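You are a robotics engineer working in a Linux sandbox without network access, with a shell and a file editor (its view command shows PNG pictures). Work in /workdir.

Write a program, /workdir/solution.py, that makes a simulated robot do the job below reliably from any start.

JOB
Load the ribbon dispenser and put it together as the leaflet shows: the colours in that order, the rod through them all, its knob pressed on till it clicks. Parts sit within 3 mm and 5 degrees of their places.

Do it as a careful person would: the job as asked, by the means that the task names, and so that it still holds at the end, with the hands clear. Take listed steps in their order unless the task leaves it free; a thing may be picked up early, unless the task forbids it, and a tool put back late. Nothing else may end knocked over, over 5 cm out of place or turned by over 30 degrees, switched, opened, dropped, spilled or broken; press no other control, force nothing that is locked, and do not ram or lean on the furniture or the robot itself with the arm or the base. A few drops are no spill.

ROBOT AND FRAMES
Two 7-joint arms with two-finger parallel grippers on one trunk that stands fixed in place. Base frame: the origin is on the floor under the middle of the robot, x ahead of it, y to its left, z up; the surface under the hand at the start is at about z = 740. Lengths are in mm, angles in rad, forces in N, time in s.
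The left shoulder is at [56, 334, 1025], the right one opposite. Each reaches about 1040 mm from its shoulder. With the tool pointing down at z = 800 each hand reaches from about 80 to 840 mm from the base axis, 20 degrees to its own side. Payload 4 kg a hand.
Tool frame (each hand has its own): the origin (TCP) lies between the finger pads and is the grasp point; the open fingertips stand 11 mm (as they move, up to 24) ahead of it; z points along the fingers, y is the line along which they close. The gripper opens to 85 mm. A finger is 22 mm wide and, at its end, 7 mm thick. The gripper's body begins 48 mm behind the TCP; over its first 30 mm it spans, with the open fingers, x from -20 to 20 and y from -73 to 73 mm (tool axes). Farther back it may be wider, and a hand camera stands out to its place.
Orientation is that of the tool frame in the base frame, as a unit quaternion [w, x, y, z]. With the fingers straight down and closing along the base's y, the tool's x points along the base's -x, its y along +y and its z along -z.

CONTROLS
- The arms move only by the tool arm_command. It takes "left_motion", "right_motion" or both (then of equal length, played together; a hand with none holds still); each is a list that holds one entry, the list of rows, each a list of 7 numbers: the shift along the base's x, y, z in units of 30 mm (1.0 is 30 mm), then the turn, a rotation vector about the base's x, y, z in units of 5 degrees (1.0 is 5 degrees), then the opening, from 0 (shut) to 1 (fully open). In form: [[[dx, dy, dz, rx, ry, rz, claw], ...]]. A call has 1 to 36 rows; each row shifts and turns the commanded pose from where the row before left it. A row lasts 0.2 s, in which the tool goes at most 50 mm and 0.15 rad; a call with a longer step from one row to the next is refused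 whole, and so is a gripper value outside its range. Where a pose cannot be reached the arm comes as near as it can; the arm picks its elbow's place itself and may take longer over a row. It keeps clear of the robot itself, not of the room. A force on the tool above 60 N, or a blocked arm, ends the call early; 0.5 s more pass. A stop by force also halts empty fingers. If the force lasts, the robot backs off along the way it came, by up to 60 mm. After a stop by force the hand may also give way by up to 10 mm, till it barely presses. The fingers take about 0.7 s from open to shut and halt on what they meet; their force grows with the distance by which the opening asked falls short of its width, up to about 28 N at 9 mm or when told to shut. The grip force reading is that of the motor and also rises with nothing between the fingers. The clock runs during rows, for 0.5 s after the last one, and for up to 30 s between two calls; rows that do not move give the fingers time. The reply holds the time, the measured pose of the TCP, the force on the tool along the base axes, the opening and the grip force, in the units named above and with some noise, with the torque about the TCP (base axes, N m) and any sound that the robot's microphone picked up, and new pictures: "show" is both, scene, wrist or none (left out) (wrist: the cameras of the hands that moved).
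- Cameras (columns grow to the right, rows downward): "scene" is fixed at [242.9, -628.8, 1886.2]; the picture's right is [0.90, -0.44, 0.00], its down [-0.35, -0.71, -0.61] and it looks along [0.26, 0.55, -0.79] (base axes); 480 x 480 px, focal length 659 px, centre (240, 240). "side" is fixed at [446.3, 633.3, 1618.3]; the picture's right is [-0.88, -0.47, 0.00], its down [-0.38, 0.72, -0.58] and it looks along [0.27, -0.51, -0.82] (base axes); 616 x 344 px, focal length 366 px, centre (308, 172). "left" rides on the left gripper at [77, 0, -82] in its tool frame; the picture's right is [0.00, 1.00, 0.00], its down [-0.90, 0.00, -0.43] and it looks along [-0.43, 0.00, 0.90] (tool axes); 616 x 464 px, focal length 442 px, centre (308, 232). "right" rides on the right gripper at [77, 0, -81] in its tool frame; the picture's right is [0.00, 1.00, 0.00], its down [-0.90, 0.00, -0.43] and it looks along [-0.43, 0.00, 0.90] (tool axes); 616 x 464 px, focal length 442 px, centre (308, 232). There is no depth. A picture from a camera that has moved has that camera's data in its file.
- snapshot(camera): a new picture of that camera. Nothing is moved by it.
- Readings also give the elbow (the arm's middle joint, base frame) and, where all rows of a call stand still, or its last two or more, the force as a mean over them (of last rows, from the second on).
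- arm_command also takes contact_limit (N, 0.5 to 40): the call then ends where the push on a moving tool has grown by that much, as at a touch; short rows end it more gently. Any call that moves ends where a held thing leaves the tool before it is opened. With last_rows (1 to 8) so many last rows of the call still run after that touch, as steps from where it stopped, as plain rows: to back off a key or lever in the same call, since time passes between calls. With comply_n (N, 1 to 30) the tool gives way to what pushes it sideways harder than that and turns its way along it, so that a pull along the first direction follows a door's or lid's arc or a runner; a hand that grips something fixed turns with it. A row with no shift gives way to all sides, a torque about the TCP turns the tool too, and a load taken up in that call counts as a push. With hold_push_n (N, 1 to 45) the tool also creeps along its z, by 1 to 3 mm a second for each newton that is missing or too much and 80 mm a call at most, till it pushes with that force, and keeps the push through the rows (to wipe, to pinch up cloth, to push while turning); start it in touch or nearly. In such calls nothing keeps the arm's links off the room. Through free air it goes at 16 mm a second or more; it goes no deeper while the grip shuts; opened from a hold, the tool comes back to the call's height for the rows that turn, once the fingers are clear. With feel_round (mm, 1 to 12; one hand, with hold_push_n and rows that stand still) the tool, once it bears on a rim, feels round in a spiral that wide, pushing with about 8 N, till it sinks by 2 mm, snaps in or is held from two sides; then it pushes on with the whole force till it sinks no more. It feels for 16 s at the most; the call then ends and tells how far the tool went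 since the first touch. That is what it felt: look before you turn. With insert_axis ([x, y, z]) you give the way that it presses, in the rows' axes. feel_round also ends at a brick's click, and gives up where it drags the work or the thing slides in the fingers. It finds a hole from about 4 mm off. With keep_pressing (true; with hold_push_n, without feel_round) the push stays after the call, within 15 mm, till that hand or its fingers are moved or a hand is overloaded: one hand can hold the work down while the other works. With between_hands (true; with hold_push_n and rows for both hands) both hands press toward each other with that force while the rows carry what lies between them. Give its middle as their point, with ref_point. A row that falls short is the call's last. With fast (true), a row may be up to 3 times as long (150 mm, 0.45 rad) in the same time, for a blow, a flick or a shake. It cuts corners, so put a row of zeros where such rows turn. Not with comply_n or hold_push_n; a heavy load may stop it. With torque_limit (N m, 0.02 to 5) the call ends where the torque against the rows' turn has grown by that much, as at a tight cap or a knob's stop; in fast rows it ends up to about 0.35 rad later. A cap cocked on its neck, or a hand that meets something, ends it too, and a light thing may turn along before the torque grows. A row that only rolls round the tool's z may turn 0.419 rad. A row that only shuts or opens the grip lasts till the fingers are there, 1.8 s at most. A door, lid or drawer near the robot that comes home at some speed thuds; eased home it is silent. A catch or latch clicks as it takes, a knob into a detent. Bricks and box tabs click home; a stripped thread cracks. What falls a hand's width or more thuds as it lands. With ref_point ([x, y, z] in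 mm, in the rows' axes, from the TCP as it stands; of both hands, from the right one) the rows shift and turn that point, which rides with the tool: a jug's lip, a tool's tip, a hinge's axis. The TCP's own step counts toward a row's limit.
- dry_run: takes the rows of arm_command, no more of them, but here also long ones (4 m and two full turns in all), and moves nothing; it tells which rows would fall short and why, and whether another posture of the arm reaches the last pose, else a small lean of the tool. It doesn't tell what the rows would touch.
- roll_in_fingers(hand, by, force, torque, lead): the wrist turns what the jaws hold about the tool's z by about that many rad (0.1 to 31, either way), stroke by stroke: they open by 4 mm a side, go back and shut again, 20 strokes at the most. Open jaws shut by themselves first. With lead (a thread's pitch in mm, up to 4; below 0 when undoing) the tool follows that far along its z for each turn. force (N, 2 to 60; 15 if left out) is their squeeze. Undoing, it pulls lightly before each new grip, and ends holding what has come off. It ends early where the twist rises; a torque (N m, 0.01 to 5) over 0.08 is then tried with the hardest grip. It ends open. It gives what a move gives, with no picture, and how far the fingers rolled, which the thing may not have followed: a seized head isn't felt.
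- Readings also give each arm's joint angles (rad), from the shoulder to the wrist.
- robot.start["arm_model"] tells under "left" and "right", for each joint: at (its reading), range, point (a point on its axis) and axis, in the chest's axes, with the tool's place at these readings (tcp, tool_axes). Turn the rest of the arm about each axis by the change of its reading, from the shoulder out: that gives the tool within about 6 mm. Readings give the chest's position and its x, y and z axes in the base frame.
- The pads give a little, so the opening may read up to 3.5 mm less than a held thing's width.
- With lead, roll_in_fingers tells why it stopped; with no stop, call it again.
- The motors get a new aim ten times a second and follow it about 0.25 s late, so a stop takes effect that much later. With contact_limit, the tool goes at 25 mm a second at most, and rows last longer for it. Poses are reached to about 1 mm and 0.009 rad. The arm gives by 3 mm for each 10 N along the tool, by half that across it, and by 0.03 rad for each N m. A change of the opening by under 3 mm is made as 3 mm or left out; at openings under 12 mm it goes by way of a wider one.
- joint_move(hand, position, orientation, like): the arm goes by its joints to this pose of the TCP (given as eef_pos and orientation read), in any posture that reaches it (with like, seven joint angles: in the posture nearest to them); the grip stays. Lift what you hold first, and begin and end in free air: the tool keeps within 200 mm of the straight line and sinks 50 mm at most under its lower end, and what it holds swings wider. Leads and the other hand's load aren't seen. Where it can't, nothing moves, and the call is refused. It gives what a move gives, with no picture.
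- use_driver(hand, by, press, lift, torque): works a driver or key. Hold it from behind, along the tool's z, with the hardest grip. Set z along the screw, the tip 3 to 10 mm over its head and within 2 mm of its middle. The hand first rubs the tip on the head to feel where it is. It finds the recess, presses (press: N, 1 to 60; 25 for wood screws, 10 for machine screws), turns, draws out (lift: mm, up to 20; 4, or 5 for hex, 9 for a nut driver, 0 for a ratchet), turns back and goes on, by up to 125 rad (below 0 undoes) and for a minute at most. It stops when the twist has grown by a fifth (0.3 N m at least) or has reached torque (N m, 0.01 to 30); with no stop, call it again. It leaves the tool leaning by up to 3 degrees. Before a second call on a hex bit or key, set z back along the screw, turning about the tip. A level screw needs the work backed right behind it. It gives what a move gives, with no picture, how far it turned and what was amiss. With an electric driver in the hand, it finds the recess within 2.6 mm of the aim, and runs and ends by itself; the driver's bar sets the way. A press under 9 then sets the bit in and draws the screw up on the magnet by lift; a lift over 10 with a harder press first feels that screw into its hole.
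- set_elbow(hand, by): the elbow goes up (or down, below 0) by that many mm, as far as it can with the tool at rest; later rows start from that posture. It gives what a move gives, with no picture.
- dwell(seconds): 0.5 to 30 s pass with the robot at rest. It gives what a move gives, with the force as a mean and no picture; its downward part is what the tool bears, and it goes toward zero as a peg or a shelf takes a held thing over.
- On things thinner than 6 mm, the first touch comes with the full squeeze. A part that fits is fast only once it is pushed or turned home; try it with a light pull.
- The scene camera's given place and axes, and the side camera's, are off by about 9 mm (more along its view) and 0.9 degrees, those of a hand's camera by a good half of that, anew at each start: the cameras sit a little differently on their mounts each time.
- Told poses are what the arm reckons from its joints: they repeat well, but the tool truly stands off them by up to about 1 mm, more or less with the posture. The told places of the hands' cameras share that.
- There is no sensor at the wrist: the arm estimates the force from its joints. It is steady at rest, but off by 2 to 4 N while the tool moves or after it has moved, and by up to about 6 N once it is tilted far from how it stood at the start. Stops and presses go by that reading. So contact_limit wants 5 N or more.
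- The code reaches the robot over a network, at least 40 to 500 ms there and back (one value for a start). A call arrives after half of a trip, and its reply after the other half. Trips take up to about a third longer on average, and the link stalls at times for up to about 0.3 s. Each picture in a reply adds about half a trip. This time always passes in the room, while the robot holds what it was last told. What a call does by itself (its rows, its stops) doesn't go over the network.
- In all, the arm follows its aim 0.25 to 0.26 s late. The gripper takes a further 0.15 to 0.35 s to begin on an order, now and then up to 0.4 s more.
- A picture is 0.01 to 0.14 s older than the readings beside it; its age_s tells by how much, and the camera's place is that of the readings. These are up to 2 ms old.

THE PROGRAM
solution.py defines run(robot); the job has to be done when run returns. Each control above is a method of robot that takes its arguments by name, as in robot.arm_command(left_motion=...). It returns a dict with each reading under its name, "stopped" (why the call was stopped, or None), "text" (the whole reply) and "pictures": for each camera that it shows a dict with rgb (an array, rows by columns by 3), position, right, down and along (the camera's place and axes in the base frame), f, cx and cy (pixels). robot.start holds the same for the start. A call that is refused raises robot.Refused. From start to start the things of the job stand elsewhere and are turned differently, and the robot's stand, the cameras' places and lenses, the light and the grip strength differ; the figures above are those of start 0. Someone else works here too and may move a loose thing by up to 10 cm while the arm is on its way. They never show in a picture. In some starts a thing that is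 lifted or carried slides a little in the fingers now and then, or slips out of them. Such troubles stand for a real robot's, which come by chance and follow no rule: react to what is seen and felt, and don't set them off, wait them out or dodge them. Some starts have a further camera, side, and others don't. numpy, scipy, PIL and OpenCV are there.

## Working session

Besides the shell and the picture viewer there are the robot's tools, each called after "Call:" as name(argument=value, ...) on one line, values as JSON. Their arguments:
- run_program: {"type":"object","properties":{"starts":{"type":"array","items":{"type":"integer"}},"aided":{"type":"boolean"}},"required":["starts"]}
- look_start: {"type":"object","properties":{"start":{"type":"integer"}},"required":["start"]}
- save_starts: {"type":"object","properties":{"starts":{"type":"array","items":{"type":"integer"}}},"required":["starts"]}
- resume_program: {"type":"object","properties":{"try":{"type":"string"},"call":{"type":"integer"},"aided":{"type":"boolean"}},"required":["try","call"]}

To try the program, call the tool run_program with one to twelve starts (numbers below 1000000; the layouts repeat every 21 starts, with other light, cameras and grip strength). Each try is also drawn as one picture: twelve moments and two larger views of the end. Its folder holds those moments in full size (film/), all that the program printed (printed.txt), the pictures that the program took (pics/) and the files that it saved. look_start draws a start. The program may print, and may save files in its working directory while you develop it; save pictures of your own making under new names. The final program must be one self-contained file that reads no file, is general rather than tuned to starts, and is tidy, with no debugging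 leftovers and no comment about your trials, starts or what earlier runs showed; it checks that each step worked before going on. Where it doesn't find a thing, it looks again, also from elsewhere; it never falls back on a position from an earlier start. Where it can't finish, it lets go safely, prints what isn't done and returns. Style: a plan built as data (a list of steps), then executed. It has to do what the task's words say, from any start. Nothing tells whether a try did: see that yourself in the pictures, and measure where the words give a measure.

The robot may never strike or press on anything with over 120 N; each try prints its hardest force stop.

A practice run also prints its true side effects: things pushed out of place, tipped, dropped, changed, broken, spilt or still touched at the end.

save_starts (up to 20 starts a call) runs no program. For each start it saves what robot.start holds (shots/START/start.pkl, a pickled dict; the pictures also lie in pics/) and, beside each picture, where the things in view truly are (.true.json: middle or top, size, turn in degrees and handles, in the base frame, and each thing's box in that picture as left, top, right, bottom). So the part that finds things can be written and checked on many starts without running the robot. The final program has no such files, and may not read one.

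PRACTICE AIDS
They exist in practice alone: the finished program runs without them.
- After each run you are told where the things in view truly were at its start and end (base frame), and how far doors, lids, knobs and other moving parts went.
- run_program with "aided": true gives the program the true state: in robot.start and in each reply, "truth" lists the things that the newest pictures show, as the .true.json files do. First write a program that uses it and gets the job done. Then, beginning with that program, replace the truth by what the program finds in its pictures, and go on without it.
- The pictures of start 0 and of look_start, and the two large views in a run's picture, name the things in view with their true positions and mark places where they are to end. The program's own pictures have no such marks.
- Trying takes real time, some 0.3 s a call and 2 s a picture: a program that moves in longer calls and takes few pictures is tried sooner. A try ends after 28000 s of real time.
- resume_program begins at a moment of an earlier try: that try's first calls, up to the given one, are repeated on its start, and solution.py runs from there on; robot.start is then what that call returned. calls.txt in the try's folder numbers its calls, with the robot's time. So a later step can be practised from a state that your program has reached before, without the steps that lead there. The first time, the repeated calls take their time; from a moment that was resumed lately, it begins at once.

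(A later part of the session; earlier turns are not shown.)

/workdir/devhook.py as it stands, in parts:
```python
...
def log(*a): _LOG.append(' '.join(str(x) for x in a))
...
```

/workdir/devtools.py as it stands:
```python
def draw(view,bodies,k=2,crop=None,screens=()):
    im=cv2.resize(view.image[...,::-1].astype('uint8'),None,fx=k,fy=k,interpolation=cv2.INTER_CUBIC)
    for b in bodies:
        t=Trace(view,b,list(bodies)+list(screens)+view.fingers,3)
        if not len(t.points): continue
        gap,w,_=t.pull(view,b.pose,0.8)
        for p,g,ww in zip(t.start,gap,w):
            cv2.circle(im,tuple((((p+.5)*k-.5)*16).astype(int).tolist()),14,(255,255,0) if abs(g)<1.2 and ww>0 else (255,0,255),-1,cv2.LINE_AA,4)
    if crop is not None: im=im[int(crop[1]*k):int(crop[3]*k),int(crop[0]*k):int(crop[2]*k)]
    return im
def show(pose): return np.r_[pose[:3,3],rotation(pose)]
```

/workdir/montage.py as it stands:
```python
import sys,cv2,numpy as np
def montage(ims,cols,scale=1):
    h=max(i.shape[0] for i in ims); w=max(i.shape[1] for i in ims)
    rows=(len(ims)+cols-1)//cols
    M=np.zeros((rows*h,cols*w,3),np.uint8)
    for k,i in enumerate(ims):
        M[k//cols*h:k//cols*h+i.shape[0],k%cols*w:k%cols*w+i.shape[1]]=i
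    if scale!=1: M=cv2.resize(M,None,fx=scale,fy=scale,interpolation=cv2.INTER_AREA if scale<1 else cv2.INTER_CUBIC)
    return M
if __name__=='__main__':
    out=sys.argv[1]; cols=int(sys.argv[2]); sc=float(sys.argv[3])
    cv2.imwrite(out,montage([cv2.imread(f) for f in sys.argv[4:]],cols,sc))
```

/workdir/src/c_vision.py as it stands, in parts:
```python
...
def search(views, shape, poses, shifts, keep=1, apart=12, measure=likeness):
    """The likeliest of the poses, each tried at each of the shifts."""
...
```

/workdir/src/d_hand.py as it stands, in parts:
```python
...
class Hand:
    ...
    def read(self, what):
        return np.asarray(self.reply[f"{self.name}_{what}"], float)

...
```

```bash
cd /workdir; ./L 036_start19 "thread the rod" 200; echo; ./L 036_start20 "thread the rod" 200
```

```text
== thread the rod (call 116, t286)
 c117 t292 l n16 d[-74. 443.7 158.9] r[-0. 0.1 -91.1] @ [429.4, 349.9, 1020.6] F [0.1, 0.8, 0.5] o 70.3 
 c118 t297 r n20 d[232.4 -17.7 -174.7] r[22.3 22.3 -89.9] @ [662.3, -368.4, 845.6] F [0.2, -1.5, 2.6] o 38.0 
 fit p28 rod OK m0.98 n324 [662.52 -346.41 764.8 0.01 -0. 0.09] moved [0.12 -1.17 0.3 0.01 -0. 0.]
 c120 t302 r n10 d[0.3 -1.1 -69.6] @ [662.0, -369.7, 775.6] F [-0.2, -0.4, 2.4] o 38.0 {'cl': 8} 
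 c121 t304 r n1 d[0. 0. 0.] @ [662.0, -369.7, 776.0] F [-0.3, -0.4, 2.8] o 21.7 
 c122 t305 r n3 d[-0.8 -0.5 31.7] r[-0. 0.2 0.2] @ [661.2, -370.5, 808.5] F [1.7, -1.0, -0.2] o 21.7 
 c123 t306 r n3 d[0.3 -38.2 -1.2] r[0. -0.2 0.8] @ [662.0, -408.3, 806.8] F [-0.7, 0.5, 0.8] o 21.7 
 c124 t308 r n1 d[-0.3 -0.4 0.8] r[-0.2 0.2 0.3] @ [662.1, -408.6, 807.7] F [-0.5, 0.4, 1.0] o 21.7 
 c125 t310 r n7 d[-152.3 0.4 -16.8] r[0.2 -0.2 -0.3] @ [508.8, -408.2, 790.8] F [1.2, 0.3, 1.3] o 21.7 
 c126 t314 l n14 d[-37.2 -471.6 -89.6] r[-0. -44. 0.] @ [392.4, -121.8, 930.5] F [-1.5, 0.0, 0.6] o 85.1 
 c128 t317 l n9 d[136.6 -1.1 34.7] r[-0. 44. -0.] @ [529.0, -122.4, 965.3] F [-1.0, 0.8, -0.3] o 85.1 
 fit p30 frame OK m0.89 n531 [501.59 -7.42 740.08 -0.05 0.01 1.09] moved [-0.04 0.21 0.08 -0.05 0.01 0.01]
 fit p30 rod OK m0.95 n370 [508.52 -384.77 779.21 -0.17 0.07 1.44] moved [0.77 0.19 -0.28 0.08 -0. 0.06]
 c130 t320 r n1 d[-1.1 -0.1 2.5] r[-0.2 0. -0.1] @ [507.6, -408.4, 793.1] F [1.6, -1.1, 0.9] o 21.7 
 c131 t326 l n18 d[-30.1 266.5 -148.4] r[-7.7 7.6 91.1] @ [499.5, 144.5, 817.7] F [-1.0, 0.4, 0.9] o 0.0 
 c132 t327 l n4 d[0.4 -20. 0.] @ [499.3, 124.5, 817.2] F [-0.9, 1.0, 0.8] o 0.0 {'cl': 10} 
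 c133 t329 r n5 d[2.2 18.5 -0.] @ [509.8, -389.5, 793.3] F [0.1, -1.4, 1.5] o 21.7 {'cl': 8} 
 c134 t332 r n8 d[-0.7 29.6 -0.3] @ [509.2, -360.5, 793.1] F [0.2, -1.6, 0.9] o 21.7 {'cl': 8} 
 c135 t337 r n23 d[-2.3 90.6 -0.2] @ [506.7, -269.7, 793.0] F [0.1, -1.0, 1.4] o 21.7 {'cl': 8} 
 c136 t342 r n23 d[-2.2 91.8 -0.5] @ [505.1, -178.4, 793.0] F [0.6, -1.3, 1.2] o 21.7 {'cl': 8} 
 c137 t343 r n1 d[-1.2 -0.3 0.5] @ [502.9, -178.6, 793.5] F [2.2, 0.8, -0.4] o 21.7 
 c138 t346 r n6 d[1. 20.7 -1.1] @ [505.1, -164.9, 792.6] F [-0.2, -0.7, 0.5] o 21.7 {'cl': 8} ["stopped in row 6 (right hand): the force on the tool changed by as much as was asked; the commanded pose
 c139 t348 r n4 d[-0.9 -13. 0.3] r[-0.4 -0.2 -0.] @ [503.4, -176.9, 793.4] F [1.2, 0.0, 1.5] o 21.7 
 c140 t349 r n5 d[0.3 19.1 -0.8] @ [504.4, -161.9, 792.4] F [0.0, -6.3, 1.6] o 21.7 {'cl': 8} 
 c141 t351 r n6 d[-0.9 20.1 0.3] @ [504.2, -157.4, 792.5] F [0.7, -1.9, 0.3] o 21.7 {'cl': 8} ["stopped in row 5 (right hand): the force on the tool changed by as much as was asked; the commanded pose
 c142 t353 r n1 d[0. 0. 0.] @ [504.3, -156.9, 792.6] F [1.0, -0.2, 1.2] o 37.6 
 c143 t354 r n2 d[0. 0. 70.] @ [503.1, -157.2, 862.7] F [1.3, -0.1, 1.3] o 37.6 
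 c144 t356 l n1 d[-0.3 15. -0.] @ [500.4, 149.8, 817.2] F [0.0, 0.5, 0.9] o 0.0 {'cl': 20} 
 c145 t357 l n2 d[0. 0. 70.] @ [500.5, 149.7, 887.7] F [-0.8, 1.3, 0.1] o 0.0 
 c146 t363 l n21 d[-53.6 -156.5 78.4] r[23.3 -22.8 -91.1] @ [447.3, -6.6, 965.5] F [-0.8, 0.5, 1.0] o 85.1 
 fit p31 frame OK m0.89 n758 [501.77 5.38 739.77 -0. 0.02 0.5] moved [0.83 12.92 -0.23 -0. 0.02 -0.59]
 fit p31 rod OK m0.72 n95 [502.74 -108.69 779.78 -0.01 0.02 0.63] moved [-0.04 -0.08 0. -0.01 -0. 0.13]

== thread the rod (call 120, t265)
 c121 t270 l n15 d[-71.1 436.7 157.8] r[-0.1 0.1 -90.1] @ [429.3, 349.2, 1020.4] F [0.0, 1.2, 0.2] o 70.4 
 c122 t275 r n20 d[227. -8. -174.7] r[22.3 22.3 -90.] @ [655.8, -357.0, 845.3] F [-0.1, -1.4, -0.8] o 38.0 
 fit p32 rod OK m0.96 n324 [655.96 -336.46 764.8 0.01 -0. -0.12] moved [-0.93 -0.91 0.3 0.01 0. -0.07]
 c124 t279 r n10 d[-1.1 -1.3 -69.2] r[0. -0. -0.1] @ [655.0, -357.5, 776.0] F [0.7, -0.4, -0.4] o 38.0 {'cl': 8} 
 c125 t280 r n1 d[0. 0. 0.] @ [654.9, -357.6, 776.1] F [0.6, -0.5, -0.1] o 21.6 
 c126 t282 r n3 d[-0.6 0.7 32.] r[-0.2 -0. -0.1] @ [654.5, -357.2, 808.8] F [-0.6, -0.3, -0.7] o 21.6 
 c127 t283 r n3 d[0.1 -42.6 -1.4] r[0. 0. 0.2] @ [654.8, -399.6, 806.9] F [-0.4, -0.9, 0.4] o 21.6 
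 c128 t283 r n1 d[-0.2 0.6 0.8] r[-0.1 -0.1 -0.2] @ [654.8, -399.8, 808.0] F [-0.3, -0.3, -0.3] o 21.6 
 c129 t285 r n7 d[-154.1 -0.6 -16.8] r[0.1 0.1 0.2] @ [500.1, -399.6, 791.6] F [0.1, -1.2, 0.3] o 21.6 
 c130 t290 l n14 d[-39.9 -466. -89.6] r[-0. -44. 0.] @ [389.6, -116.7, 929.9] F [-1.2, 0.3, -1.1] o 85.2 
 c132 t292 l n9 d[149. -0.6 32.7] r[-0. 48. 0.] @ [538.4, -116.8, 963.1] F [-0.4, 0.3, 0.4] o 85.2 
 fit p34 frame OK m0.69 n539 [501.88 -2.5 739.99 -0.01 0. -0.02] moved [0.79 -0.5 -0.01 -0.01 0. -0.03]
 fit p34 rod OK m0.98 n406 [502.31 -377.16 780.05 -0. -0.03 -0.11] moved [1.71 1.3 -0.25 -0.01 -0. 0.07]
 c134 t294 r n1 d[-1.6 -1.7 2.6] r[-0. 0. -0.1] @ [498.4, -401.7, 793.2] F [-0.4, 0.3, -0.9] o 21.6 
 c135 t299 l n17 d[-37.5 265.1 -145.3] r[-5.1 5.1 90.] @ [501.0, 147.1, 818.1] F [-0.9, 1.2, -0.8] o 0.0 
 c136 t300 l n4 d[-0. -19.8 0.] @ [501.5, 127.3, 817.8] F [-1.5, 2.6, 1.6] o 0.0 {'cl': 10} 
 c137 t302 r n5 d[0. 17.9 0.4] @ [498.4, -383.8, 794.4] F [-0.8, -1.0, -0.2] o 21.6 {'cl': 8} 
 c138 t304 r n8 d[0.5 29.9 -1.3] @ [499.4, -354.1, 793.0] F [0.1, -0.8, -0.1] o 21.6 {'cl': 8} 
 c139 t309 r n23 d[-0.1 90.3 0.3] @ [499.0, -263.9, 792.6] F [-0.1, -1.1, 0.2] o 21.6 {'cl': 8} 
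 c140 t315 r n24 d[0.2 92.1 0.4] @ [499.3, -173.1, 792.3] F [-0.6, -0.8, 0.2] o 21.6 {'cl': 8} 
 c141 t316 r n1 d[-0.6 0.4 0.2] @ [498.5, -173.1, 793.3] F [1.0, -0.9, -0.4] o 21.6 
 c142 t317 r n6 d[0.5 21.3 -0.3] @ [499.1, -151.9, 792.5] F [-0.2, -1.5, 0.3] o 21.6 {'cl': 8} 
 c143 t319 r n5 d[0.1 16.1 0.4] @ [500.0, -137.9, 793.0] F [-0.1, -4.7, 0.0] o 21.6 {'cl': 8} 
 c144 t320 r n1 d[0. 0. 0.] @ [500.2, -137.3, 792.9] F [-0.2, -3.3, 0.0] o 37.6 
 c145 t322 r n2 d[0. 0. 70.] @ [499.0, -135.6, 862.8] F [0.7, -0.7, 0.4] o 37.6 
 c146 t323 l n1 d[0. 15. -0.] @ [500.6, 142.8, 818.3] F [-0.3, 0.2, 0.1] o 0.0 {'cl': 20} 
 c147 t324 l n2 d[0. 0. 70.] @ [500.8, 143.4, 888.4] F [-0.3, -0.1, 0.6] o 0.0 
 c148 t329 l n21 d[-56.1 -146.2 78.3] r[23.6 -23.6 -90.] @ [443.8, -3.8, 966.8] F [0.1, -0.2, -0.6] o 85.2 
 fit p35 frame OK m0.87 n818 [501.25 -2.03 739.61 0.01 0.01 -0.12] moved [-0.12 0.41 -0.39 0.01 0.01 -0.11]
 fit p35 rod OK m0.91 n99 [501.7 -115.1 779.61 0.01 0.01 -0.15] moved [0.68 0.93 0.01 0.01 -0. -0.03]
```

```bash
cd /workdir; cat runs/036_start14*/printed.txt | cut -c1-200; ./C 036_start14 241 300
```

```text
DROPS [['guide', -0.2, 0], ['guide', -0.48, 0], ['panel', -0.0, 0], ['lid', -0.05, 0]]
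[p37 c181] slot in the guide: the guide was dropped on purpose at -0.20
[p41 c194] slot in the guide: the guide was dropped on purpose at -0.48
[p54 c241] slot in the back panel: the panel was dropped on purpose at -0.00
[p109 c360] slot in the back panel: the panel is not between the fingers
[p115 c380] slot in the back panel: the panel is not between the fingers
[p135 c428] slot in the back panel: the panel is not between the fingers
[p155 c478] slot in the back panel: the panel is not between the fingers
[p238 c664] slot in the back panel: the panel is not between the fingers
[p325 c859] slot in the back panel: the panel is not between the fingers
[p414 c1066] slot in the back panel: the panel is not between the fingers
Not done: slot in the back panel; put the rack back; put the lid on
calls 1070 pics 414 clock 4054 real 5692
 c241 t577 l n8 d[-21.5 -53.8 87.8] r[0.1 0.1 0.1] @ [684.3, 368.0, 910.3] F [1.9, 1.2, -2.2] o 15.8 
FORCED DROP panel -0.0
!! TROUBLE the panel was dropped on purpose at -0.00
== recover slot in the back panel#241
 c242 t578 l n1 d[0. 0. 0.] @ [684.3, 367.7, 910.7] F [1.9, 0.6, -1.0] o 0.0 
 c243 t579 r n1 d[0. 0. 0.] @ [431.5, -347.6, 1021.2] F [0.7, 0.6, -1.0] o 11.9 
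 c244 t584 l n19 d[-65.2 1.2 144.2] r[15.6 -16.3 -87.2] @ [619.3, 369.3, 1055.0] F [2.0, 0.2, -2.0] o 84.8 
 out p55 panel FAIL m0.22 n233 mid [694. 403. 746.] z-row [1. -0. 0.] yaw -161
 out p55 panel FAIL m0.37 n233 mid [696. 402. 746.] z-row [1. 0. -0.] yaw 19
 out p55 panel OK m0.82 n307 mid [691. 405. 775.] z-row [0.87 0.27 0.41] yaw -165
 c246 t611 l n6 d[-38. 80.9 -128.7] r[-0. -19. -0.] @ [580.6, 450.2, 925.8] F [3.0, 1.9, -2.1] o 84.8 
 c248 t613 l n8 d[110.2 -90. 36.6] r[-0. 36. -0.] @ [691.8, 360.5, 962.8] F [1.4, -0.3, -0.8] o 84.8 
 fit p57 frame FAIL m0.00 n0 [500.4 -1.67 740. 0. 0. -0.31]
 fit p57 panel OK m0.55 n433 [671.17 391.38 736.83 -90.63 -27.6 -148.98]
 out p57 panel OK m0.62 n537 mid [694. 403. 761.] z-row [-0.95 0.05 -0.29] yaw -162
 out p57 panel OK m0.73 n325 mid [695. 393. 776.] z-row [0.85 -0.33 0.42] yaw -158
 c250 t630 l n8 d[-106. 77.8 -34.7] r[0. -36. -0.] @ [585.8, 438.5, 928.5] F [1.4, 1.9, -2.5] o 84.8 
 c252 t632 l n8 d[109.9 -89.2 36.6] r[0. 36. 0.] @ [695.7, 348.8, 964.3] F [-0.3, 0.9, -2.5] o 84.8 
 fit p59 frame FAIL m0.00 n0 [500.4 -1.67 740. 0. 0. -0.31]
 fit p59 panel OK m0.31 n623 [665.24 384.41 761.11 -84.9 4.45 -126.]
 out p59 panel FAIL m0.31 n623 mid [694. 391. 775.] z-row [0.86 -0.31 0.41] yaw -158
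 c254 t643 l n5 d[-79.5 -18.5 90.] r[-0. -17. -0.] @ [615.3, 330.0, 1055.2] F [1.8, -0.3, -3.0] o 84.8 
 out p60 panel OK m0.82 n307 mid [694. 398. 758.] z-row [0.99 -0.13 0.] yaw -162
 c256 t657 l n7 d[-31.7 113.5 -144.9] r[0. -19. 0.] @ [584.3, 443.9, 909.6] F [2.5, 1.4, -3.0] o 84.8 
 c258 t660 l n8 d[110.2 -90. 35.9] r[0. 36. 0.] @ [694.2, 353.8, 945.0] F [1.4, 1.8, 0.4] o 84.8 
 fit p62 frame FAIL m0.00 n0 [500.4 -1.67 740. 0. 0. -0.31]
 fit p62 panel OK m0.99 n624 [662.29 392.26 760.07 -111.03 -20.1 -125.27]
 out p62 panel FAIL m0.98 n624 mid [693. 402. 764.] z-row [0.99 0.05 0.11] yaw -162
 out p62 panel OK m0.83 n307 mid [694. 398. 758.] z-row [-0.99 0.13 0.] yaw 18
 c260 t678 l n8 d[-110.4 89.8 -36.4] r[-0. -36. -0.] @ [584.2, 443.7, 908.7] F [0.5, 2.4, -2.6] o 84.8 
 c262 t681 l n8 d[110. -90.2 36.7] r[-0. 36. -0.] @ [694.4, 354.0, 945.4] F [1.3, 1.0, -1.3] o 84.8 
 fit p64 frame FAIL m0.00 n0 [500.4 -1.67 740. 0. 0. -0.31]
 fit p64 panel OK m0.92 n624 [662.39 392.29 760.98 -14.99 82.56 12.41]
 out p64 panel FAIL m0.92 n624 mid [693. 402. 765.] z-row [-0.99 -0.05 0.11] yaw 18
 out p64 panel OK m0.82 n307 mid [694. 398. 758.] z-row [0.99 -0.13 0.] yaw -162
 c264 t700 l n8 d[-110. 90.5 -36.6] r[0. -36. 0.] @ [584.1, 444.6, 909.0] F [1.1, 2.8, -2.6] o 84.8 
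 c266 t703 l n8 d[109.7 -90.2 36.3] r[0. 36. -0.] @ [694.1, 354.5, 944.6] F [1.0, 0.9, -0.3] o 84.8 
 fit p66 frame FAIL m0.00 n0 [500.4 -1.67 740. 0. 0. -0.31]
 fit p66 panel OK m0.94 n624 [662.42 392.51 761.22 -111.37 -20.22 -125.06]
 out p66 panel FAIL m0.94 n624 mid [693. 402. 765.] z-row [0.99 0.05 0.11] yaw -162
 out p66 panel OK m0.66 n257 mid [688. 417. 756.] z-row [-0.99 0.16 -0.] yaw -163
 c268 t723 l n8 d[-115.4 108. -37.8] r[-0. -36. -0.] @ [578.8, 462.5, 906.7] F [0.9, 2.2, -2.0] o 84.8 
 c270 t726 l n8 d[110. -89.6 36.4] r[-0. 36. 0.] @ [688.8, 373.1, 944.3] F [1.0, 1.6, -2.3] o 84.8 
 fit p68 frame FAIL m0.00 n0 [500.4 -1.67 740. 0. 0. -0.31]
 fit p68 panel OK m0.96 n624 [724.02 412.53 768.04 123.7 16.55 -109.92]
 out p68 panel FAIL m0.96 n624 mid [693. 403. 764.] z-row [-0.99 0.05 -0.11] yaw -162
 c272 t736 l n6 d[107.6 -41.9 110.8] r[-0. -17. 0.] @ [796.7, 330.5, 1054.6] F [1.8, 1.1, -2.6] o 84.8 
 out p69 panel OK m1.00 n238 mid [690. 400. 748.] z-row [1. -0. 0.] yaw 17
 c274 t751 l n9 d[-216.3 115.2 -155.7] r[0. -19. 0.] @ [579.8, 446.4, 899.7] F [1.9, 0.7, -1.6] o 84.8 
 c276 t754 l n8 d[109.9 -90. 36.8] r[0. 36. 0.] @ [689.7, 356.3, 935.4] F [2.1, 1.5, -2.0] o 84.8 
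 fit p71 frame FAIL m0.00 n0 [500.4 -1.67 740. 0. 0. -0.31]
 fit p71 panel OK m0.95 n624 [724.06 412.38 767.83 12.81 -95.71 15.48]
 out p71 panel FAIL m0.96 n624 mid [693. 402. 764.] z-row [0.99 -0.05 -0.11] yaw 18
 out p71 panel OK m1.00 n238 mid [689. 400. 747.] z-row [1. -0. -0.] yaw -163
 c278 t770 l n8 d[-110.4 89.9 -38.1] r[-0. -36. 0.] @ [579.1, 446.9, 897.6] F [0.3, 0.8, -0.4] o 84.8 
 c280 t772 l n8 d[109.7 -90.7 36.9] r[0. 36. -0.] @ [689.2, 355.7, 934.2] F [1.5, 2.1, -1.3] o 84.8 
 fit p73 frame FAIL m0.00 n0 [500.4 -1.67 740. 0. 0. -0.31]
 fit p73 panel OK m0.92 n624 [662.38 392.65 761.4 -111.25 -20.14 -125.12]
 out p73 panel FAIL m0.93 n624 mid [693. 403. 765.] z-row [0.99 0.05 0.11] yaw -162
 out p73 panel OK m0.68 n261 mid [700. 363. 746.] z-row [1. 0.01 0.] yaw 16
 c282 t790 l n8 d[-98.6 52.6 -36.9] r[-0. -36. -0.] @ [590.4, 408.6, 897.6] F [0.4, 1.3, -1.2] o 84.8 
 c284 t792 l n8 d[109.9 -89.7 36.6] r[0. 36. -0.] @ [700.7, 318.4, 934.1] F [2.6, 2.1, -0.3] o 84.8 
 fit p75 frame FAIL m0.00 n0 [500.4 -1.67 740. 0. 0. -0.31]
 fit p75 panel OK m0.72 n625 [730.62 391.4 768.67 12.85 -95.84 15.4]
 out p75 panel FAIL m0.72 n625 mid [700. 381. 765.] z-row [0.99 -0.05 -0.11] yaw 18
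 out p75 panel OK m0.68 n260 mid [700. 363. 747.] z-row [1. -0.02 -0.] yaw -164
 c286 t809 l n8 d[-110.1 90.5 -36.8] r[-0. -36. 0.] @ [590.3, 409.7, 898.3] F [0.4, 1.8, -1.8] o 84.8 
 c288 t811 l n8 d[110.7 -90. 37.5] r[-0. 36. 0.] @ [701.1, 319.1, 934.9] F [0.9, 1.2, -1.1] o 84.8 
 fit p77 frame FAIL m0.00 n0 [500.4 -1.67 740. 0. 0. -0.31]
 fit p77 panel OK m0.71 n625 [668.43 371.87 760.18 -111.67 -20.12 -124.82]
 out p77 panel OK m0.36 n650 mid [697. 390. 763.] z-row [1. 0.05 0.] yaw -162
 c290 t824 l n9 d[-85.2 241.3 119.2] r[-0. -17. 0.] @ [615.3, 561.0, 1054.4] F [0.0, 0.7, -2.2] o 84.8 
 out p78 panel OK m0.83 n185 mid [694. 402. 756.] z-row [-0.99 -0.12 -0.] yaw 17
 c292 t840 l n7 d[-31.8 -112.9 -146.7] r[-0. -19. -0.] @ [583.8, 448.1, 907.6] F [2.0, 1.8, -1.7] o 84.8 
 c294 t844 l n8 d[110. -90.2 36.5] r[0. 36. -0.] @ [693.6, 357.6, 943.8] F [0.8, 0.8, -1.6] o 84.8 
 fit p80 frame FAIL m0.00 n0 [500.4 -1.67 740. 0. 0. -0.31]
 fit p80 panel OK m0.98 n624 [662.16 392.38 760.42 -14.93 82.57 12.46]
 out p80 panel FAIL m0.98 n624 mid [693. 402. 764.] z-row [-0.99 -0.05 0.11] yaw 18
 out p80 panel OK m0.83 n185 mid [694. 402. 756.] z-row [0.99 0.12 -0.] yaw -163
 c296 t861 l n8 d[-109.7 89.8 -36.6] r[-0. -36. -0.] @ [583.4, 448.0, 907.7] F [1.4, 0.2, -0.3] o 84.8 
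 c298 t864 l n8 d[109.8 -89.8 36.5] r[0. 36. 0.] @ [693.8, 357.5, 944.2] F [1.1, -0.7, -0.1] o 84.8 
 fit p82 frame FAIL m0.00 n0 [500.4 -1.67 740. 0. 0. -0.31]
 fit p82 panel OK m0.98 n624 [662.35 392.65 760.69 -111.21 -20.19 -125.18]
 out p82 panel FAIL m0.98 n624 mid [693. 403. 764.] z-row [0.99 0.05 0.11] yaw -162
 out p82 panel OK m0.87 n312 mid [676. 754. 777.] z-row [-0.54 -0.01 -0.84] yaw -90
 c300 t881 l n13 d[-128. 441.7 -16.1] r[-0. -36. -0.] @ [564.5, 801.0, 928.2] F [1.5, 0.1, -1.8] o 84.8 
```

```bash
cd /workdir; R=$(ls -d runs/036_start14*); python montage.py v/m.jpg 2 1 $R/f061.jpg $R/f062.jpg $R/f055.jpg $R/f069.jpg; ./C 036_start14 340 385
```

```text
 c340 t1064 l n8 d[-33.9 101.2 -57.3] r[0. -36. 0.] @ [412.7, 816.2, 896.9] F [1.8, 0.6, -1.5] o 84.8 
 c342 t1066 l n8 d[109.9 -89.7 35.9] r[0. 36. 0.] @ [522.1, 725.8, 933.2] F [0.4, 0.2, 0.8] o 84.8 
 fit p103 frame FAIL m0.00 n0 [500.62 -1.53 740. 0. 0. -0.32]
 fit p103 panel OK m0.48 n586 [545.17 778.87 763.3 65.36 67.36 -74.01]
 out p103 panel FAIL m0.48 n586 mid [545. 746. 766.] z-row [-1. -0.05 0.08] yaw -91
 out p103 panel OK m0.81 n312 mid [446. 755. 776.] z-row [0.54 0.01 0.84] yaw -90
 c344 t1082 l n8 d[-187.2 74.3 -6.] r[-0. -36. -0.] @ [334.9, 801.0, 927.7] F [0.4, 2.8, -1.1] o 84.8 
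 c346 t1084 l n8 d[110.4 -89.7 36.4] r[0. 36. -0.] @ [446.0, 711.9, 964.0] F [0.0, 2.1, -0.8] o 84.8 
 fit p105 frame FAIL m0.00 n0 [500.62 -1.53 740. 0. 0. -0.32]
 fit p105 panel OK m0.49 n645 [443.64 713.67 777.71 -25.34 -28.2 -87.1]
 out p105 panel FAIL m0.48 n645 mid [443. 732. 805.] z-row [0.56 0.03 0.83] yaw -89
 c348 t1095 l n19 d[169.7 -660.6 91.1] r[0. -17. -0.] @ [615.6, 49.7, 1055.6] F [0.4, 1.3, 0.2] o 84.8 
 out p106 panel OK m0.89 n143 mid [542. 5. 779.] z-row [0.01 -0. -1.] yaw 0
 c350 t1106 l n8 d[-183.4 -0.8 -124.6] r[0. -19. -0.] @ [431.5, 49.9, 931.1] F [0.0, 1.6, -1.9] o 84.8 
 c352 t1106 l n1 d[0. 0. 40.2] @ [431.4, 50.0, 970.7] F [0.9, 1.4, -2.6] o 84.8 
 c353 t1112 l n0 d[0. 0. 0.] @ [430.1, 349.9, 1020.2] F [-0.2, 0.2, -2.3] o 84.8 
 c354 t1116 l n12 d[111.3 -390. -53.6] r[0. -8. 0.] @ [541.4, -40.1, 966.5] F [0.4, 0.7, -0.4] o 84.8 
 fit p108 frame OK m0.80 n680 [500.98 -1.6 739.71 0. 0.01 -0.38]
 fit p108 panel OK m0.76 n584 [543.11 -8.32 823. 0.5 177.51 0.7]
 out p108 panel OK m0.76 n586 mid [545. -8. 790.] z-row [-0.04 0.01 -1.] yaw -0
== slot in the back panel (call 355, t1116)
 c356 t1128 l n16 d[-1.3 31.7 -64.4] r[-6.4 3.3 89.5] @ [540.0, -7.5, 901.3] F [0.5, -1.1, -0.4] o 20.1 
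 fit p109 panel OK m0.67 n233 [547.53 -7.82 757.76 0.42 -2.54 -0.03]
 c358 t1132 l n10 d[4.5 -0.1 -70.1] r[-0. -0. 0.3] @ [544.4, -7.8, 831.7] F [1.3, 0.7, 0.1] o 20.1 {'cl': 8} 
 c359 t1133 l n1 d[0. 0. 0.] @ [544.4, -7.8, 831.9] F [1.4, 0.7, 0.0] o 0.0 
 c360 t1135 l n1 d[0. 0. 0.] @ [544.4, -7.8, 831.8] F [1.2, 1.0, 0.1] o 20.1 
!! TROUBLE the panel is not between the fingers
== recover slot in the back panel#360
 c361 t1136 l n1 d[0. 0. 38.] @ [544.5, -8.0, 869.9] F [1.6, 0.1, -2.0] o 20.1 
 c362 t1136 r n1 d[0. 0. 0.] @ [431.1, -347.6, 1021.6] F [0.7, 0.3, 0.1] o 11.9 
 c363 t1140 l n16 d[-114.2 358.4 150.] r[1.4 1.9 -90.] @ [429.3, 350.8, 1020.1] F [1.0, -0.7, -1.2] o 20.1 
 c364 t1144 r n11 d[52.1 342.2 33.8] r[-0. -25. 0.] @ [483.8, -5.3, 1055.7] F [1.6, 1.9, 0.1] o 85.1 
 out p110 panel OK m0.88 n338 mid [548. 8. 791.] z-row [0.08 0.33 0.94] yaw 1
 c366 t1155 r n11 d[-54.6 -343.7 -34.8] r[-0. 25. 0.] @ [428.5, -349.6, 1020.2] F [1.8, 2.4, 0.0] o 85.1 
 c367 t1159 l n10 d[8. -296.7 -78.3] r[-0. -44. -0.] @ [437.9, 53.3, 941.4] F [-0.5, 2.8, -1.2] o 85.1 
 c369 t1162 l n8 d[110.1 -90. 36.6] r[-0. 36. -0.] @ [548.9, -36.6, 978.5] F [0.2, 0.1, -1.7] o 85.1 
 fit p112 frame OK m0.83 n817 [500.77 -1.62 739.81 0. 0.03 -0.42]
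 fit p112 panel OK m0.42 n599 [547.91 16.45 759.24 14.8 -2.02 0.14]
 out p112 panel FAIL m0.41 n597 mid [547. 8. 791.] z-row [0.04 0.26 0.97] yaw 0
 out p112 panel OK m0.82 n298 mid [548. 4. 793.] z-row [-0.08 0.18 -0.98] yaw 0
 c371 t1175 l n8 d[-109.9 85.1 -34.1] r[-0. -36. -0.] @ [438.2, 49.4, 943.5] F [1.7, 0.6, -2.4] o 85.1 
 c373 t1178 l n8 d[109.4 -89.5 36.4] r[0. 36. 0.1] @ [547.1, -40.0, 979.8] F [0.6, 1.1, -0.3] o 85.1 
 fit p114 frame OK m0.86 n811 [500.98 -1.6 739.62 0. 0.04 -0.42]
 fit p114 panel OK m0.65 n567 [542.88 -9.4 822.66 0.24 176.42 5.17]
 out p114 panel OK m0.75 n588 mid [545. -8. 791.] z-row [-0.04 0.01 -1.] yaw -0
== slot in the back panel (call 374, t1178)
 c375 t1190 l n12 d[-117.1 391.1 39.8] r[0. 8. 0.] @ [430.6, 350.7, 1020.5] F [1.8, -0.2, -0.3] o 85.1 
 c376 t1195 r n16 d[110.9 341.7 -117.8] r[1.6 -1.1 -90.4] @ [539.4, -8.4, 902.5] F [0.5, 0.7, -1.1] o 19.5 
 fit p115 panel OK m0.56 n233 [546.43 -5. 757.99 0.36 -2.08 -0.3]
 c378 t1199 r n10 d[4.9 4.2 -69.4] r[-0. -0. 0.1] @ [544.5, -3.9, 833.5] F [0.3, 0.5, 1.6] o 19.5 {'cl': 8} 
 c379 t1200 r n1 d[0. 0. 0.] @ [544.4, -3.9, 833.4] F [0.4, 0.3, 1.6] o 0.0 
 c380 t1202 r n1 d[0. 0. 0.] @ [544.4, -3.8, 833.4] F [0.4, 0.4, 1.8] o 20.1 
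!! TROUBLE the panel is not between the fingers
== recover slot in the back panel#380
 c381 t1202 l n1 d[0. 0. 0.] @ [430.6, 350.8, 1020.5] F [1.5, -0.7, -0.7] o 85.1 
 c382 t1203 r n1 d[0. 0. 37.8] @ [544.5, -3.4, 871.2] F [0.8, 1.4, -1.6] o 20.1 
 c383 t1208 r n19 d[-62.7 0.5 184.1] r[-17.5 -14.8 89.8] @ [481.5, -3.9, 1055.4] F [2.7, 2.5, -1.5] o 85.1 
 out p116 panel OK m0.90 n338 mid [548. 9. 791.] z-row [0.09 0.33 0.94] yaw 1
 c385 t1219 r n11 d[-53.1 -346.6 -34.6] r[0. 25. 0.] @ [427.5, -350.7, 1020.4] F [2.2, 1.6, -1.6] o 85.1 
```

View /workdir/v/m.jpg

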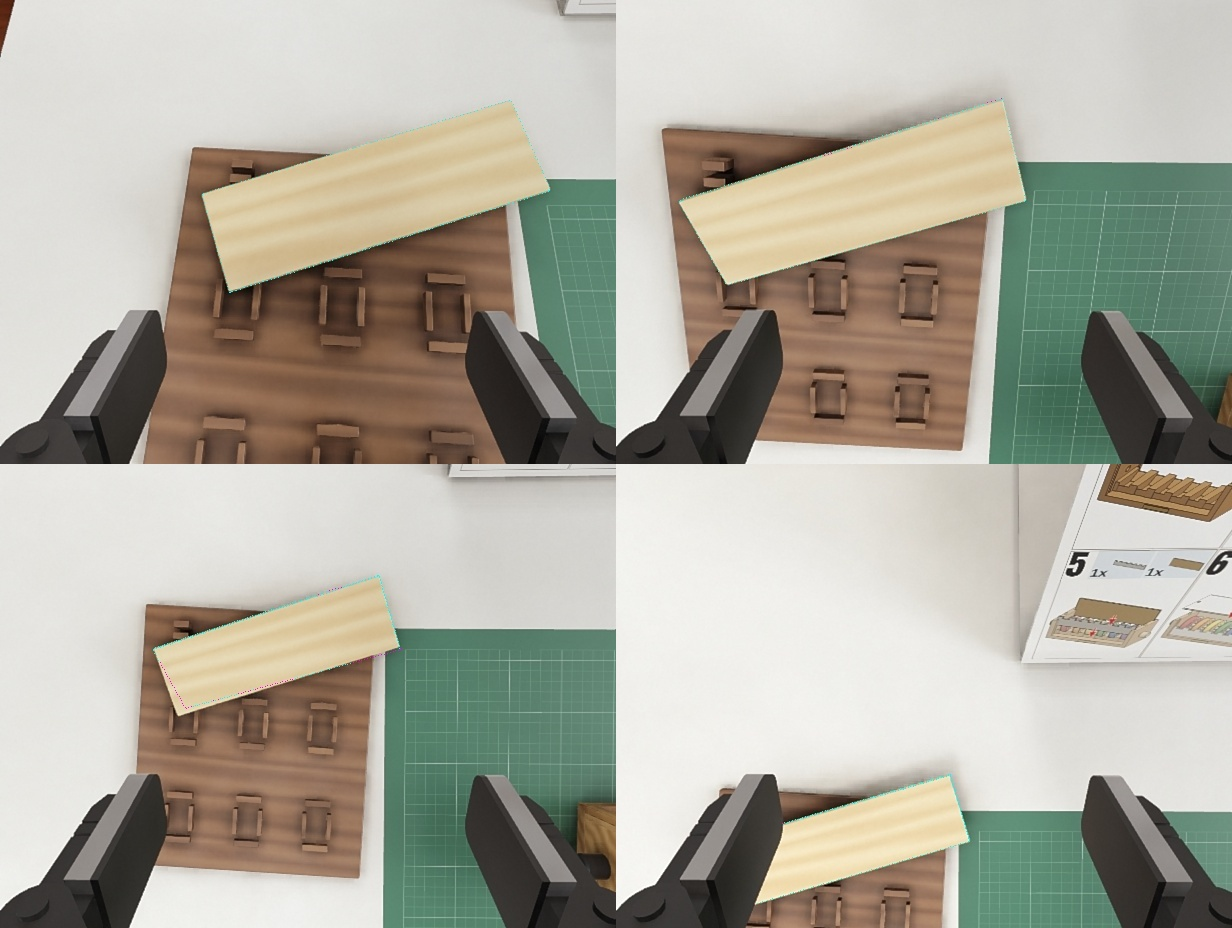

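```bash
cd /workdir; cat > t9.py <<'E'
import glob,re,numpy as np
for f in sorted(glob.glob('runs/0[23]*/log.txt')):
    L=open(f).read().split('\n'); on=False; seq=[]; fr=None
    for l in L:
        if l.startswith('=='):
            if on and seq: print(f[5:-8],' '.join(seq))
            on='== thread the rod' in l; seq=[]; braced=False
        if not on: continue
        m=re.search(r'fit p\d+ (frame|rod) (OK|FAIL) m(\S+) n\d+ \[([^\]]*)\] moved \[([^\]]*)\]',l)
        if m:
            v=np.array(m[4].split(),float)
            if m[1]=='frame':
                if braced: seq.append('| frame dy%.1f dyaw%.2f'%(v[1]-fr[1],v[5]-fr[5]))
                else: fr=v
            elif braced: seq.append('rod m%s y%.1f'%(m[3],float(m[5].split()[1])))
        m=re.search(r'c\d+ t\d+ (l|r) n\d+ d\[([^\]]*)\] r\[([^\]]*)\] @ \[([^\]]*)\] F \[([^\]]*)\]',l)
        if m and fr is not None:
            p=np.array(m[4].split(','),float); F=np.array(m[5].split(','),float)
            if m[1]=='l' and "'contact_limit': 10" in l: braced=True; seq.append('B%.1f'%(p[1]-fr[1]))
            if m[1]=='r' and braced and 'contact_limit' in l and (p[1]-fr[1]>-166 or 'stopped' in l): seq.append('%.0f(%.0f)%s'%(p[1]-fr[1]+135,F[1],'!' if 'stopped' in l else ''))
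E
python t9.py
```

```text
024_start0 B131.1 -13(-3) 1(-6) | frame dy0.1 dyaw0.06 rod m0.94 y0.6
024_start2 B131.6 -14(0) 1(-1) | frame dy1.8 dyaw-0.25 rod m0.95 y0.3
024_start3 B131.2 -15(-1) -1(-3) | frame dy0.9 dyaw0.29 rod m0.96 y0.2
024_start4 B132.0 -11(-2) 2(-4) | frame dy1.3 dyaw-0.03 rod m0.88 y-0.5
024_start5 B130.2 -16(-2) -1(-4) | frame dy1.8 dyaw-0.05 rod m0.97 y0.2
024_start6 B131.7 -15(0) 0(-0) | frame dy1.9 dyaw-0.22 rod m0.95 y-0.1
025_start6 B132.1 -14(1) 1(-3) | frame dy1.4 dyaw-0.48 rod m0.97 y0.2
025_start7 B130.7 -16(-1) -1(-3) | frame dy1.5 dyaw-0.47 rod m0.93 y0.6
025_start8 B132.0 -15(0) 0(-2) | frame dy1.6 dyaw-0.01 rod m0.93 y0.5
027_start10 B131.3 -14(-1) 1(-1) | frame dy1.1 dyaw-0.38 rod m0.93 y0.2
027_start11 B132.0 -15(2) -1(2) | frame dy1.6 dyaw-0.52 rod m0.90 y0.2
027_start12 B132.7 -14(-1) 1(-2) | frame dy1.5 dyaw-0.03 rod m0.92 y0.1
027_start13 B130.5 -16(-1) -1(-3) | frame dy1.1 dyaw-0.41 rod m0.93 y-0.0
027_start2 B132.2 -14(-1) 1(-0) | frame dy2.1 dyaw0.11 rod m0.92 y0.5
027_start7 B130.6 -16(-2) -2(-2) | frame dy1.4 dyaw0.15 rod m0.93 y0.6
027_start8 B131.1 -14(0) 0(-4) | frame dy0.4 dyaw-0.92 rod m0.93 y0.5
027_start9 B132.6 -15(-1) -0(-2) | frame dy1.8 dyaw-0.18 rod m0.92 y0.0
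028_start12 B132.6 -15(-0) 0(-2) | frame dy2.1 dyaw-0.20 rod m0.89 y-0.7
028_start14 B131.5 -17(-2) -2(-4) | frame dy1.1 dyaw0.12 rod m0.94 y0.8
028_start15 B130.4 -15(-0) -1(-4) | frame dy-0.5 dyaw-0.34 rod m0.91 y-0.1
028_start16 B131.4 -15(-2) -0(-4) | frame dy0.9 dyaw-0.07 rod m0.95 y0.1
028_start17 B131.9 -17(-1) -1(-1) | frame dy0.4 dyaw0.00 rod m0.95 y-0.2
028_start18 B131.3 -14(-1) -0(-4) | frame dy0.5 dyaw-0.37 rod m0.93 y-0.1
028_start19 B131.0 -16(-1) -1(-2) | frame dy1.4 dyaw0.15 rod m0.97 y0.6
028_start20 B130.4 -15(-1) -1(-3) | frame dy1.1 dyaw0.01 rod m0.90 y0.9
028_start9 B131.8 -16(-2) 0(-3) | frame dy0.6 dyaw-0.21 rod m0.92 y0.1
029_start21 B132.9 -14(0) 0(-2) | frame dy1.5 dyaw-0.20 rod m0.91 y-0.5
029_start22 B131.6 -15(-3) -0(-4) | frame dy1.7 dyaw-0.16 rod m0.96 y0.2
029_start23 B131.2 -15(-1) -1(-3) | frame dy1.5 dyaw-0.03 rod m0.96 y0.6
030_start0 B132.1 -13(-3) 2(-6) | frame dy0.8 dyaw0.00 rod m0.96 y0.1
030_start1 B131.3 -15(-3) -1(-4) | frame dy0.9 dyaw-0.43 rod m0.91 y-0.1
030_start3 B132.2 -14(-0) 1(-2) | frame dy3.4 dyaw0.15 rod m0.97 y-0.4
030_start4 B132.4 -13(-1) 1(-4) | frame dy0.4 dyaw-1.07 rod m0.87 y0.8
030_start5 B131.4 -16(-1) -0(-3) | frame dy2.5 dyaw0.09 rod m0.97 y-0.2
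030_start6 B132.4 -18(0) -1(-0) | frame dy2.1 dyaw-0.16 rod m0.96 y0.2
030_start7 B130.9 -16(-2) -1(-6) | frame dy1.8 dyaw-0.37 rod m0.93 y0.5
031_start10 B132.1 -16(-1) 1(-1) | frame dy2.0 dyaw-0.30 rod m0.97 y0.2
031_start11 B131.2 -15(2) -1(1) | frame dy1.5 dyaw0.09 rod m0.91 y0.1
031_start12 B133.3 -17(-1) -1(-2) | frame dy2.1 dyaw-0.26 rod m0.94 y-0.1
031_start13 B130.5 -15(1) -2(-2) | frame dy1.3 dyaw-0.12 rod m0.97 y-0.1
031_start8 B131.1 -15(-2) -1(-3) | frame dy-0.0 dyaw0.03 rod m0.93 y0.5
031_start9 B131.8 -15(-1) 0(-3) | frame dy1.3 dyaw-0.18 rod m0.95 y-0.1
032_start24 B130.9 -15(-2) 0(-4) | frame dy2.0 dyaw0.10 rod m0.95 y0.5
032_start25 B132.5 -13(-0) 1(0) | frame dy1.8 dyaw0.00 rod m0.94 y0.3
032_start26 B130.8 -14(0) 0(-3) | frame dy-1.0 dyaw0.05 rod m0.96 y0.0
032_start27 B131.0 -17(3) -1(0) | frame dy2.4 dyaw-0.03 rod m0.93 y0.4
032_start28 B131.7 -13(-1) 2(-6) | frame dy1.0 dyaw-0.37 rod m0.91 y1.0
032_start29 B131.5 -13(-3) 1(-5) | frame dy0.4 dyaw-0.52 rod m0.92 y0.6
033_start0 B131.6 -15(-2) 1(-3) | frame dy0.9 dyaw0.08 rod m0.97 y0.6
033_start11 B131.2 -18(2) -2(1) | frame dy1.9 dyaw0.15 rod m0.93 y0.1
033_start12 B131.9 -16(-0) -1(-2) | frame dy1.6 dyaw-0.18 rod m0.92 y-0.4
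033_start3 B130.4 -16(-1) -1(-3) | frame dy1.0 dyaw-0.39 rod m0.96 y0.5
033_start7 B130.1 -14(-0) -1(-5) | frame dy0.3 dyaw-0.38 rod m0.94 y0.6
033_start8 B131.6 -15(-2) -0(-2) | frame dy2.3 dyaw0.05 rod m0.93 y0.4
036_start11 B130.1 -17(2) -2(1) | frame dy1.1 dyaw0.09 rod m0.90 y0.2
036_start14 B131.8 -16(-1) -1(-4) | frame dy1.6 dyaw-0.02 rod m0.93 y0.7
036_start15 B130.7 -14(0) -0(-3) | frame dy0.4 dyaw-0.05 rod m0.89 y-0.1
036_start16 B131.9 -15(0) 0(-3) | frame dy1.1 dyaw-0.15 rod m0.97 y0.3
036_start17 B131.3 -14(-1) 0(-2) | frame dy1.0 dyaw-0.03 rod m0.94 y0.6
036_start18 B131.0 -13(-2) -0(-5) | frame dy-0.9 dyaw-0.60 rod m0.96 y0.0
036_start19 B131.9 -22(-1)! -19(-6) -15(-2)! | frame dy12.8 dyaw-0.59 rod m0.72 y-0.1
036_start20 B129.8 -14(-2) -0(-5) | frame dy0.5 dyaw-0.10 rod m0.91 y0.9
```

```bash
cd /workdir; cat dev.py t_grips.py t_find.py ed.py | cut -c1-220
```

```text
import pickle,sys,json,time,glob
import numpy as np
np.set_printoptions(suppress=True,linewidth=200,precision=2)
for f in sorted(glob.glob('/workdir/src/*.py')): exec(compile(open(f).read(),f,'exec'))
from montage import montage
exec(open('/workdir/devtools.py').read())
WH={'032_start26':np.array([245,246,247.])}
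def load(run): return pickle.load(open('/workdir/runs/%s/shots.pkl'%run,'rb'))
def views_of(run):
    d=pickle.load(open('/workdir/runs/%s/dev.pkl'%run,'rb')); files=sorted(f for f in glob.glob('/workdir/runs/%s/pics/*.png'%run) if not f.split('/')[-1].startswith('000'))
    top=max(p[0] for p in d['pics']); files=files[len(files)-top:] if len(files)>=top else ['/workdir/runs/%s/f%03d.jpg'%(run,k+1) for k in range(top)]
    out={}
    class L(dict):
        def __missing__(s,n):
            _,rec,op,me,drawn=[p for p in d['pics'] if p[0]==n][0]
            if np.shape(me)==(6,): me=MOUNT@nudge(me)
            v=View({**rec,'rgb':cv2.imread(files[n-1])[...,::-1]},op,me); v.white=rec.get('white',WH.get(run,v.white)); v.drawn=dict(drawn); s[n]=v; return v
    r=L(); r.states=d['states']; return r
def st_parts(V,step):
    st=[v for k,v in V.states.items() if step in k][0][2]; P=make_parts()
    for n,p in P.items(): p.__dict__.update(st['parts'][n]); p.on=P.get(st['parts'][n].get('on'))
    return P
from dev import *
import sys
class R: start={'chest position':(0.1,0.2,1024.8)}
def job_at(V,step):
    job=Job(R); st=[v for k,v in V.states.items() if step in k][0][2]
    for n,p in job.parts.items(): p.__dict__.update(st['parts'][n]); p.on=job.parts.get(st['parts'][n].get('on'))
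    job.__dict__.update(st['job']); job.settle(); return job
def desc(part,grips,c):
    h,hand,pose,grip=c
    if not hand: return 'none'
    i=[k for k,g in enumerate(grips) if np.allclose(g,grip) or np.allclose(MIRROR@g@MIRROR,grip)][0]
    return '%.1f %s g%d'%(h,hand.name[0],i)
if __name__=='__main__':
  for run in sys.argv[1:]:
    V=views_of(run); out=[]
    for step,name,hs,sp in [('stand the frame','frame','lr',0),*[('load the '+c,c+' reel','l',0) for c in HUES],('thread','rod','r',0),('lay the knob','knob','rl',1),('press the knob','knob','l',0),('in the guide','guide
        try: job=job_at(V,step)
        except IndexError: continue
        p=job.parts[name]; hands=[job.left if c=='l' else job.right for c in hs]; g=p.spare_grips if sp else p.grips
        t=time.time(); c=job.choose_grip(p,hands,g); out.append('%s %s (%.1fs)'%(name[:6],desc(p,g,c),time.time()-t))
    print(run,' | '.join(out))
"""t_find.py run recover-state-substring part overview_pic"""
from t_grips import *
def spot_of(v):
    c=v.camera; d=c[:3,:3]@np.array([0,-0.08,1]); return (c[:3,3]+d*(TABLE-c[2,3])/d[2])[:2]
def test(run,state,name,pics,out=None):
    V=views_of(run)
    for n in pics:
        job=job_at(V,state); p=job.parts[name]; p.on=None; v=V[n]; t=time.time(); res=[]
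        job.overviews=lambda part:[(spot_of(v),v)]
        def conf(part):
            b=Body(p.shape,p.pose); fit([v],b,slack(.01,.01),job.screens(p)); res.append(b); return b.match>0.75
        job.confirm=conf
        with suppress(Trouble): job.find_part(p)
        print(run,name,'p%d'%n,'%.0fs'%(time.time()-t),[('%.2f'%b.match,b.seen,place(b.pose,b.shape.middle).round().tolist(),b.pose[2,:3].round(2).tolist()) for b in res])
if __name__=='__main__': test(sys.argv[1],sys.argv[2],sys.argv[3],[int(a) for a in sys.argv[4:]])
def sub(path,pairs):
    s=open(path).read()
    for a,b in pairs:
        assert s.count(a)==1,(path,a,s.count(a))
        s=s.replace(a,b)
    open(path,'w').write(s)
def between(path,a,b,new):
    s=open(path).read(); i=s.index(a); j=s.index(b,i); open(path,'w').write(s[:i]+new+s[j:])
```

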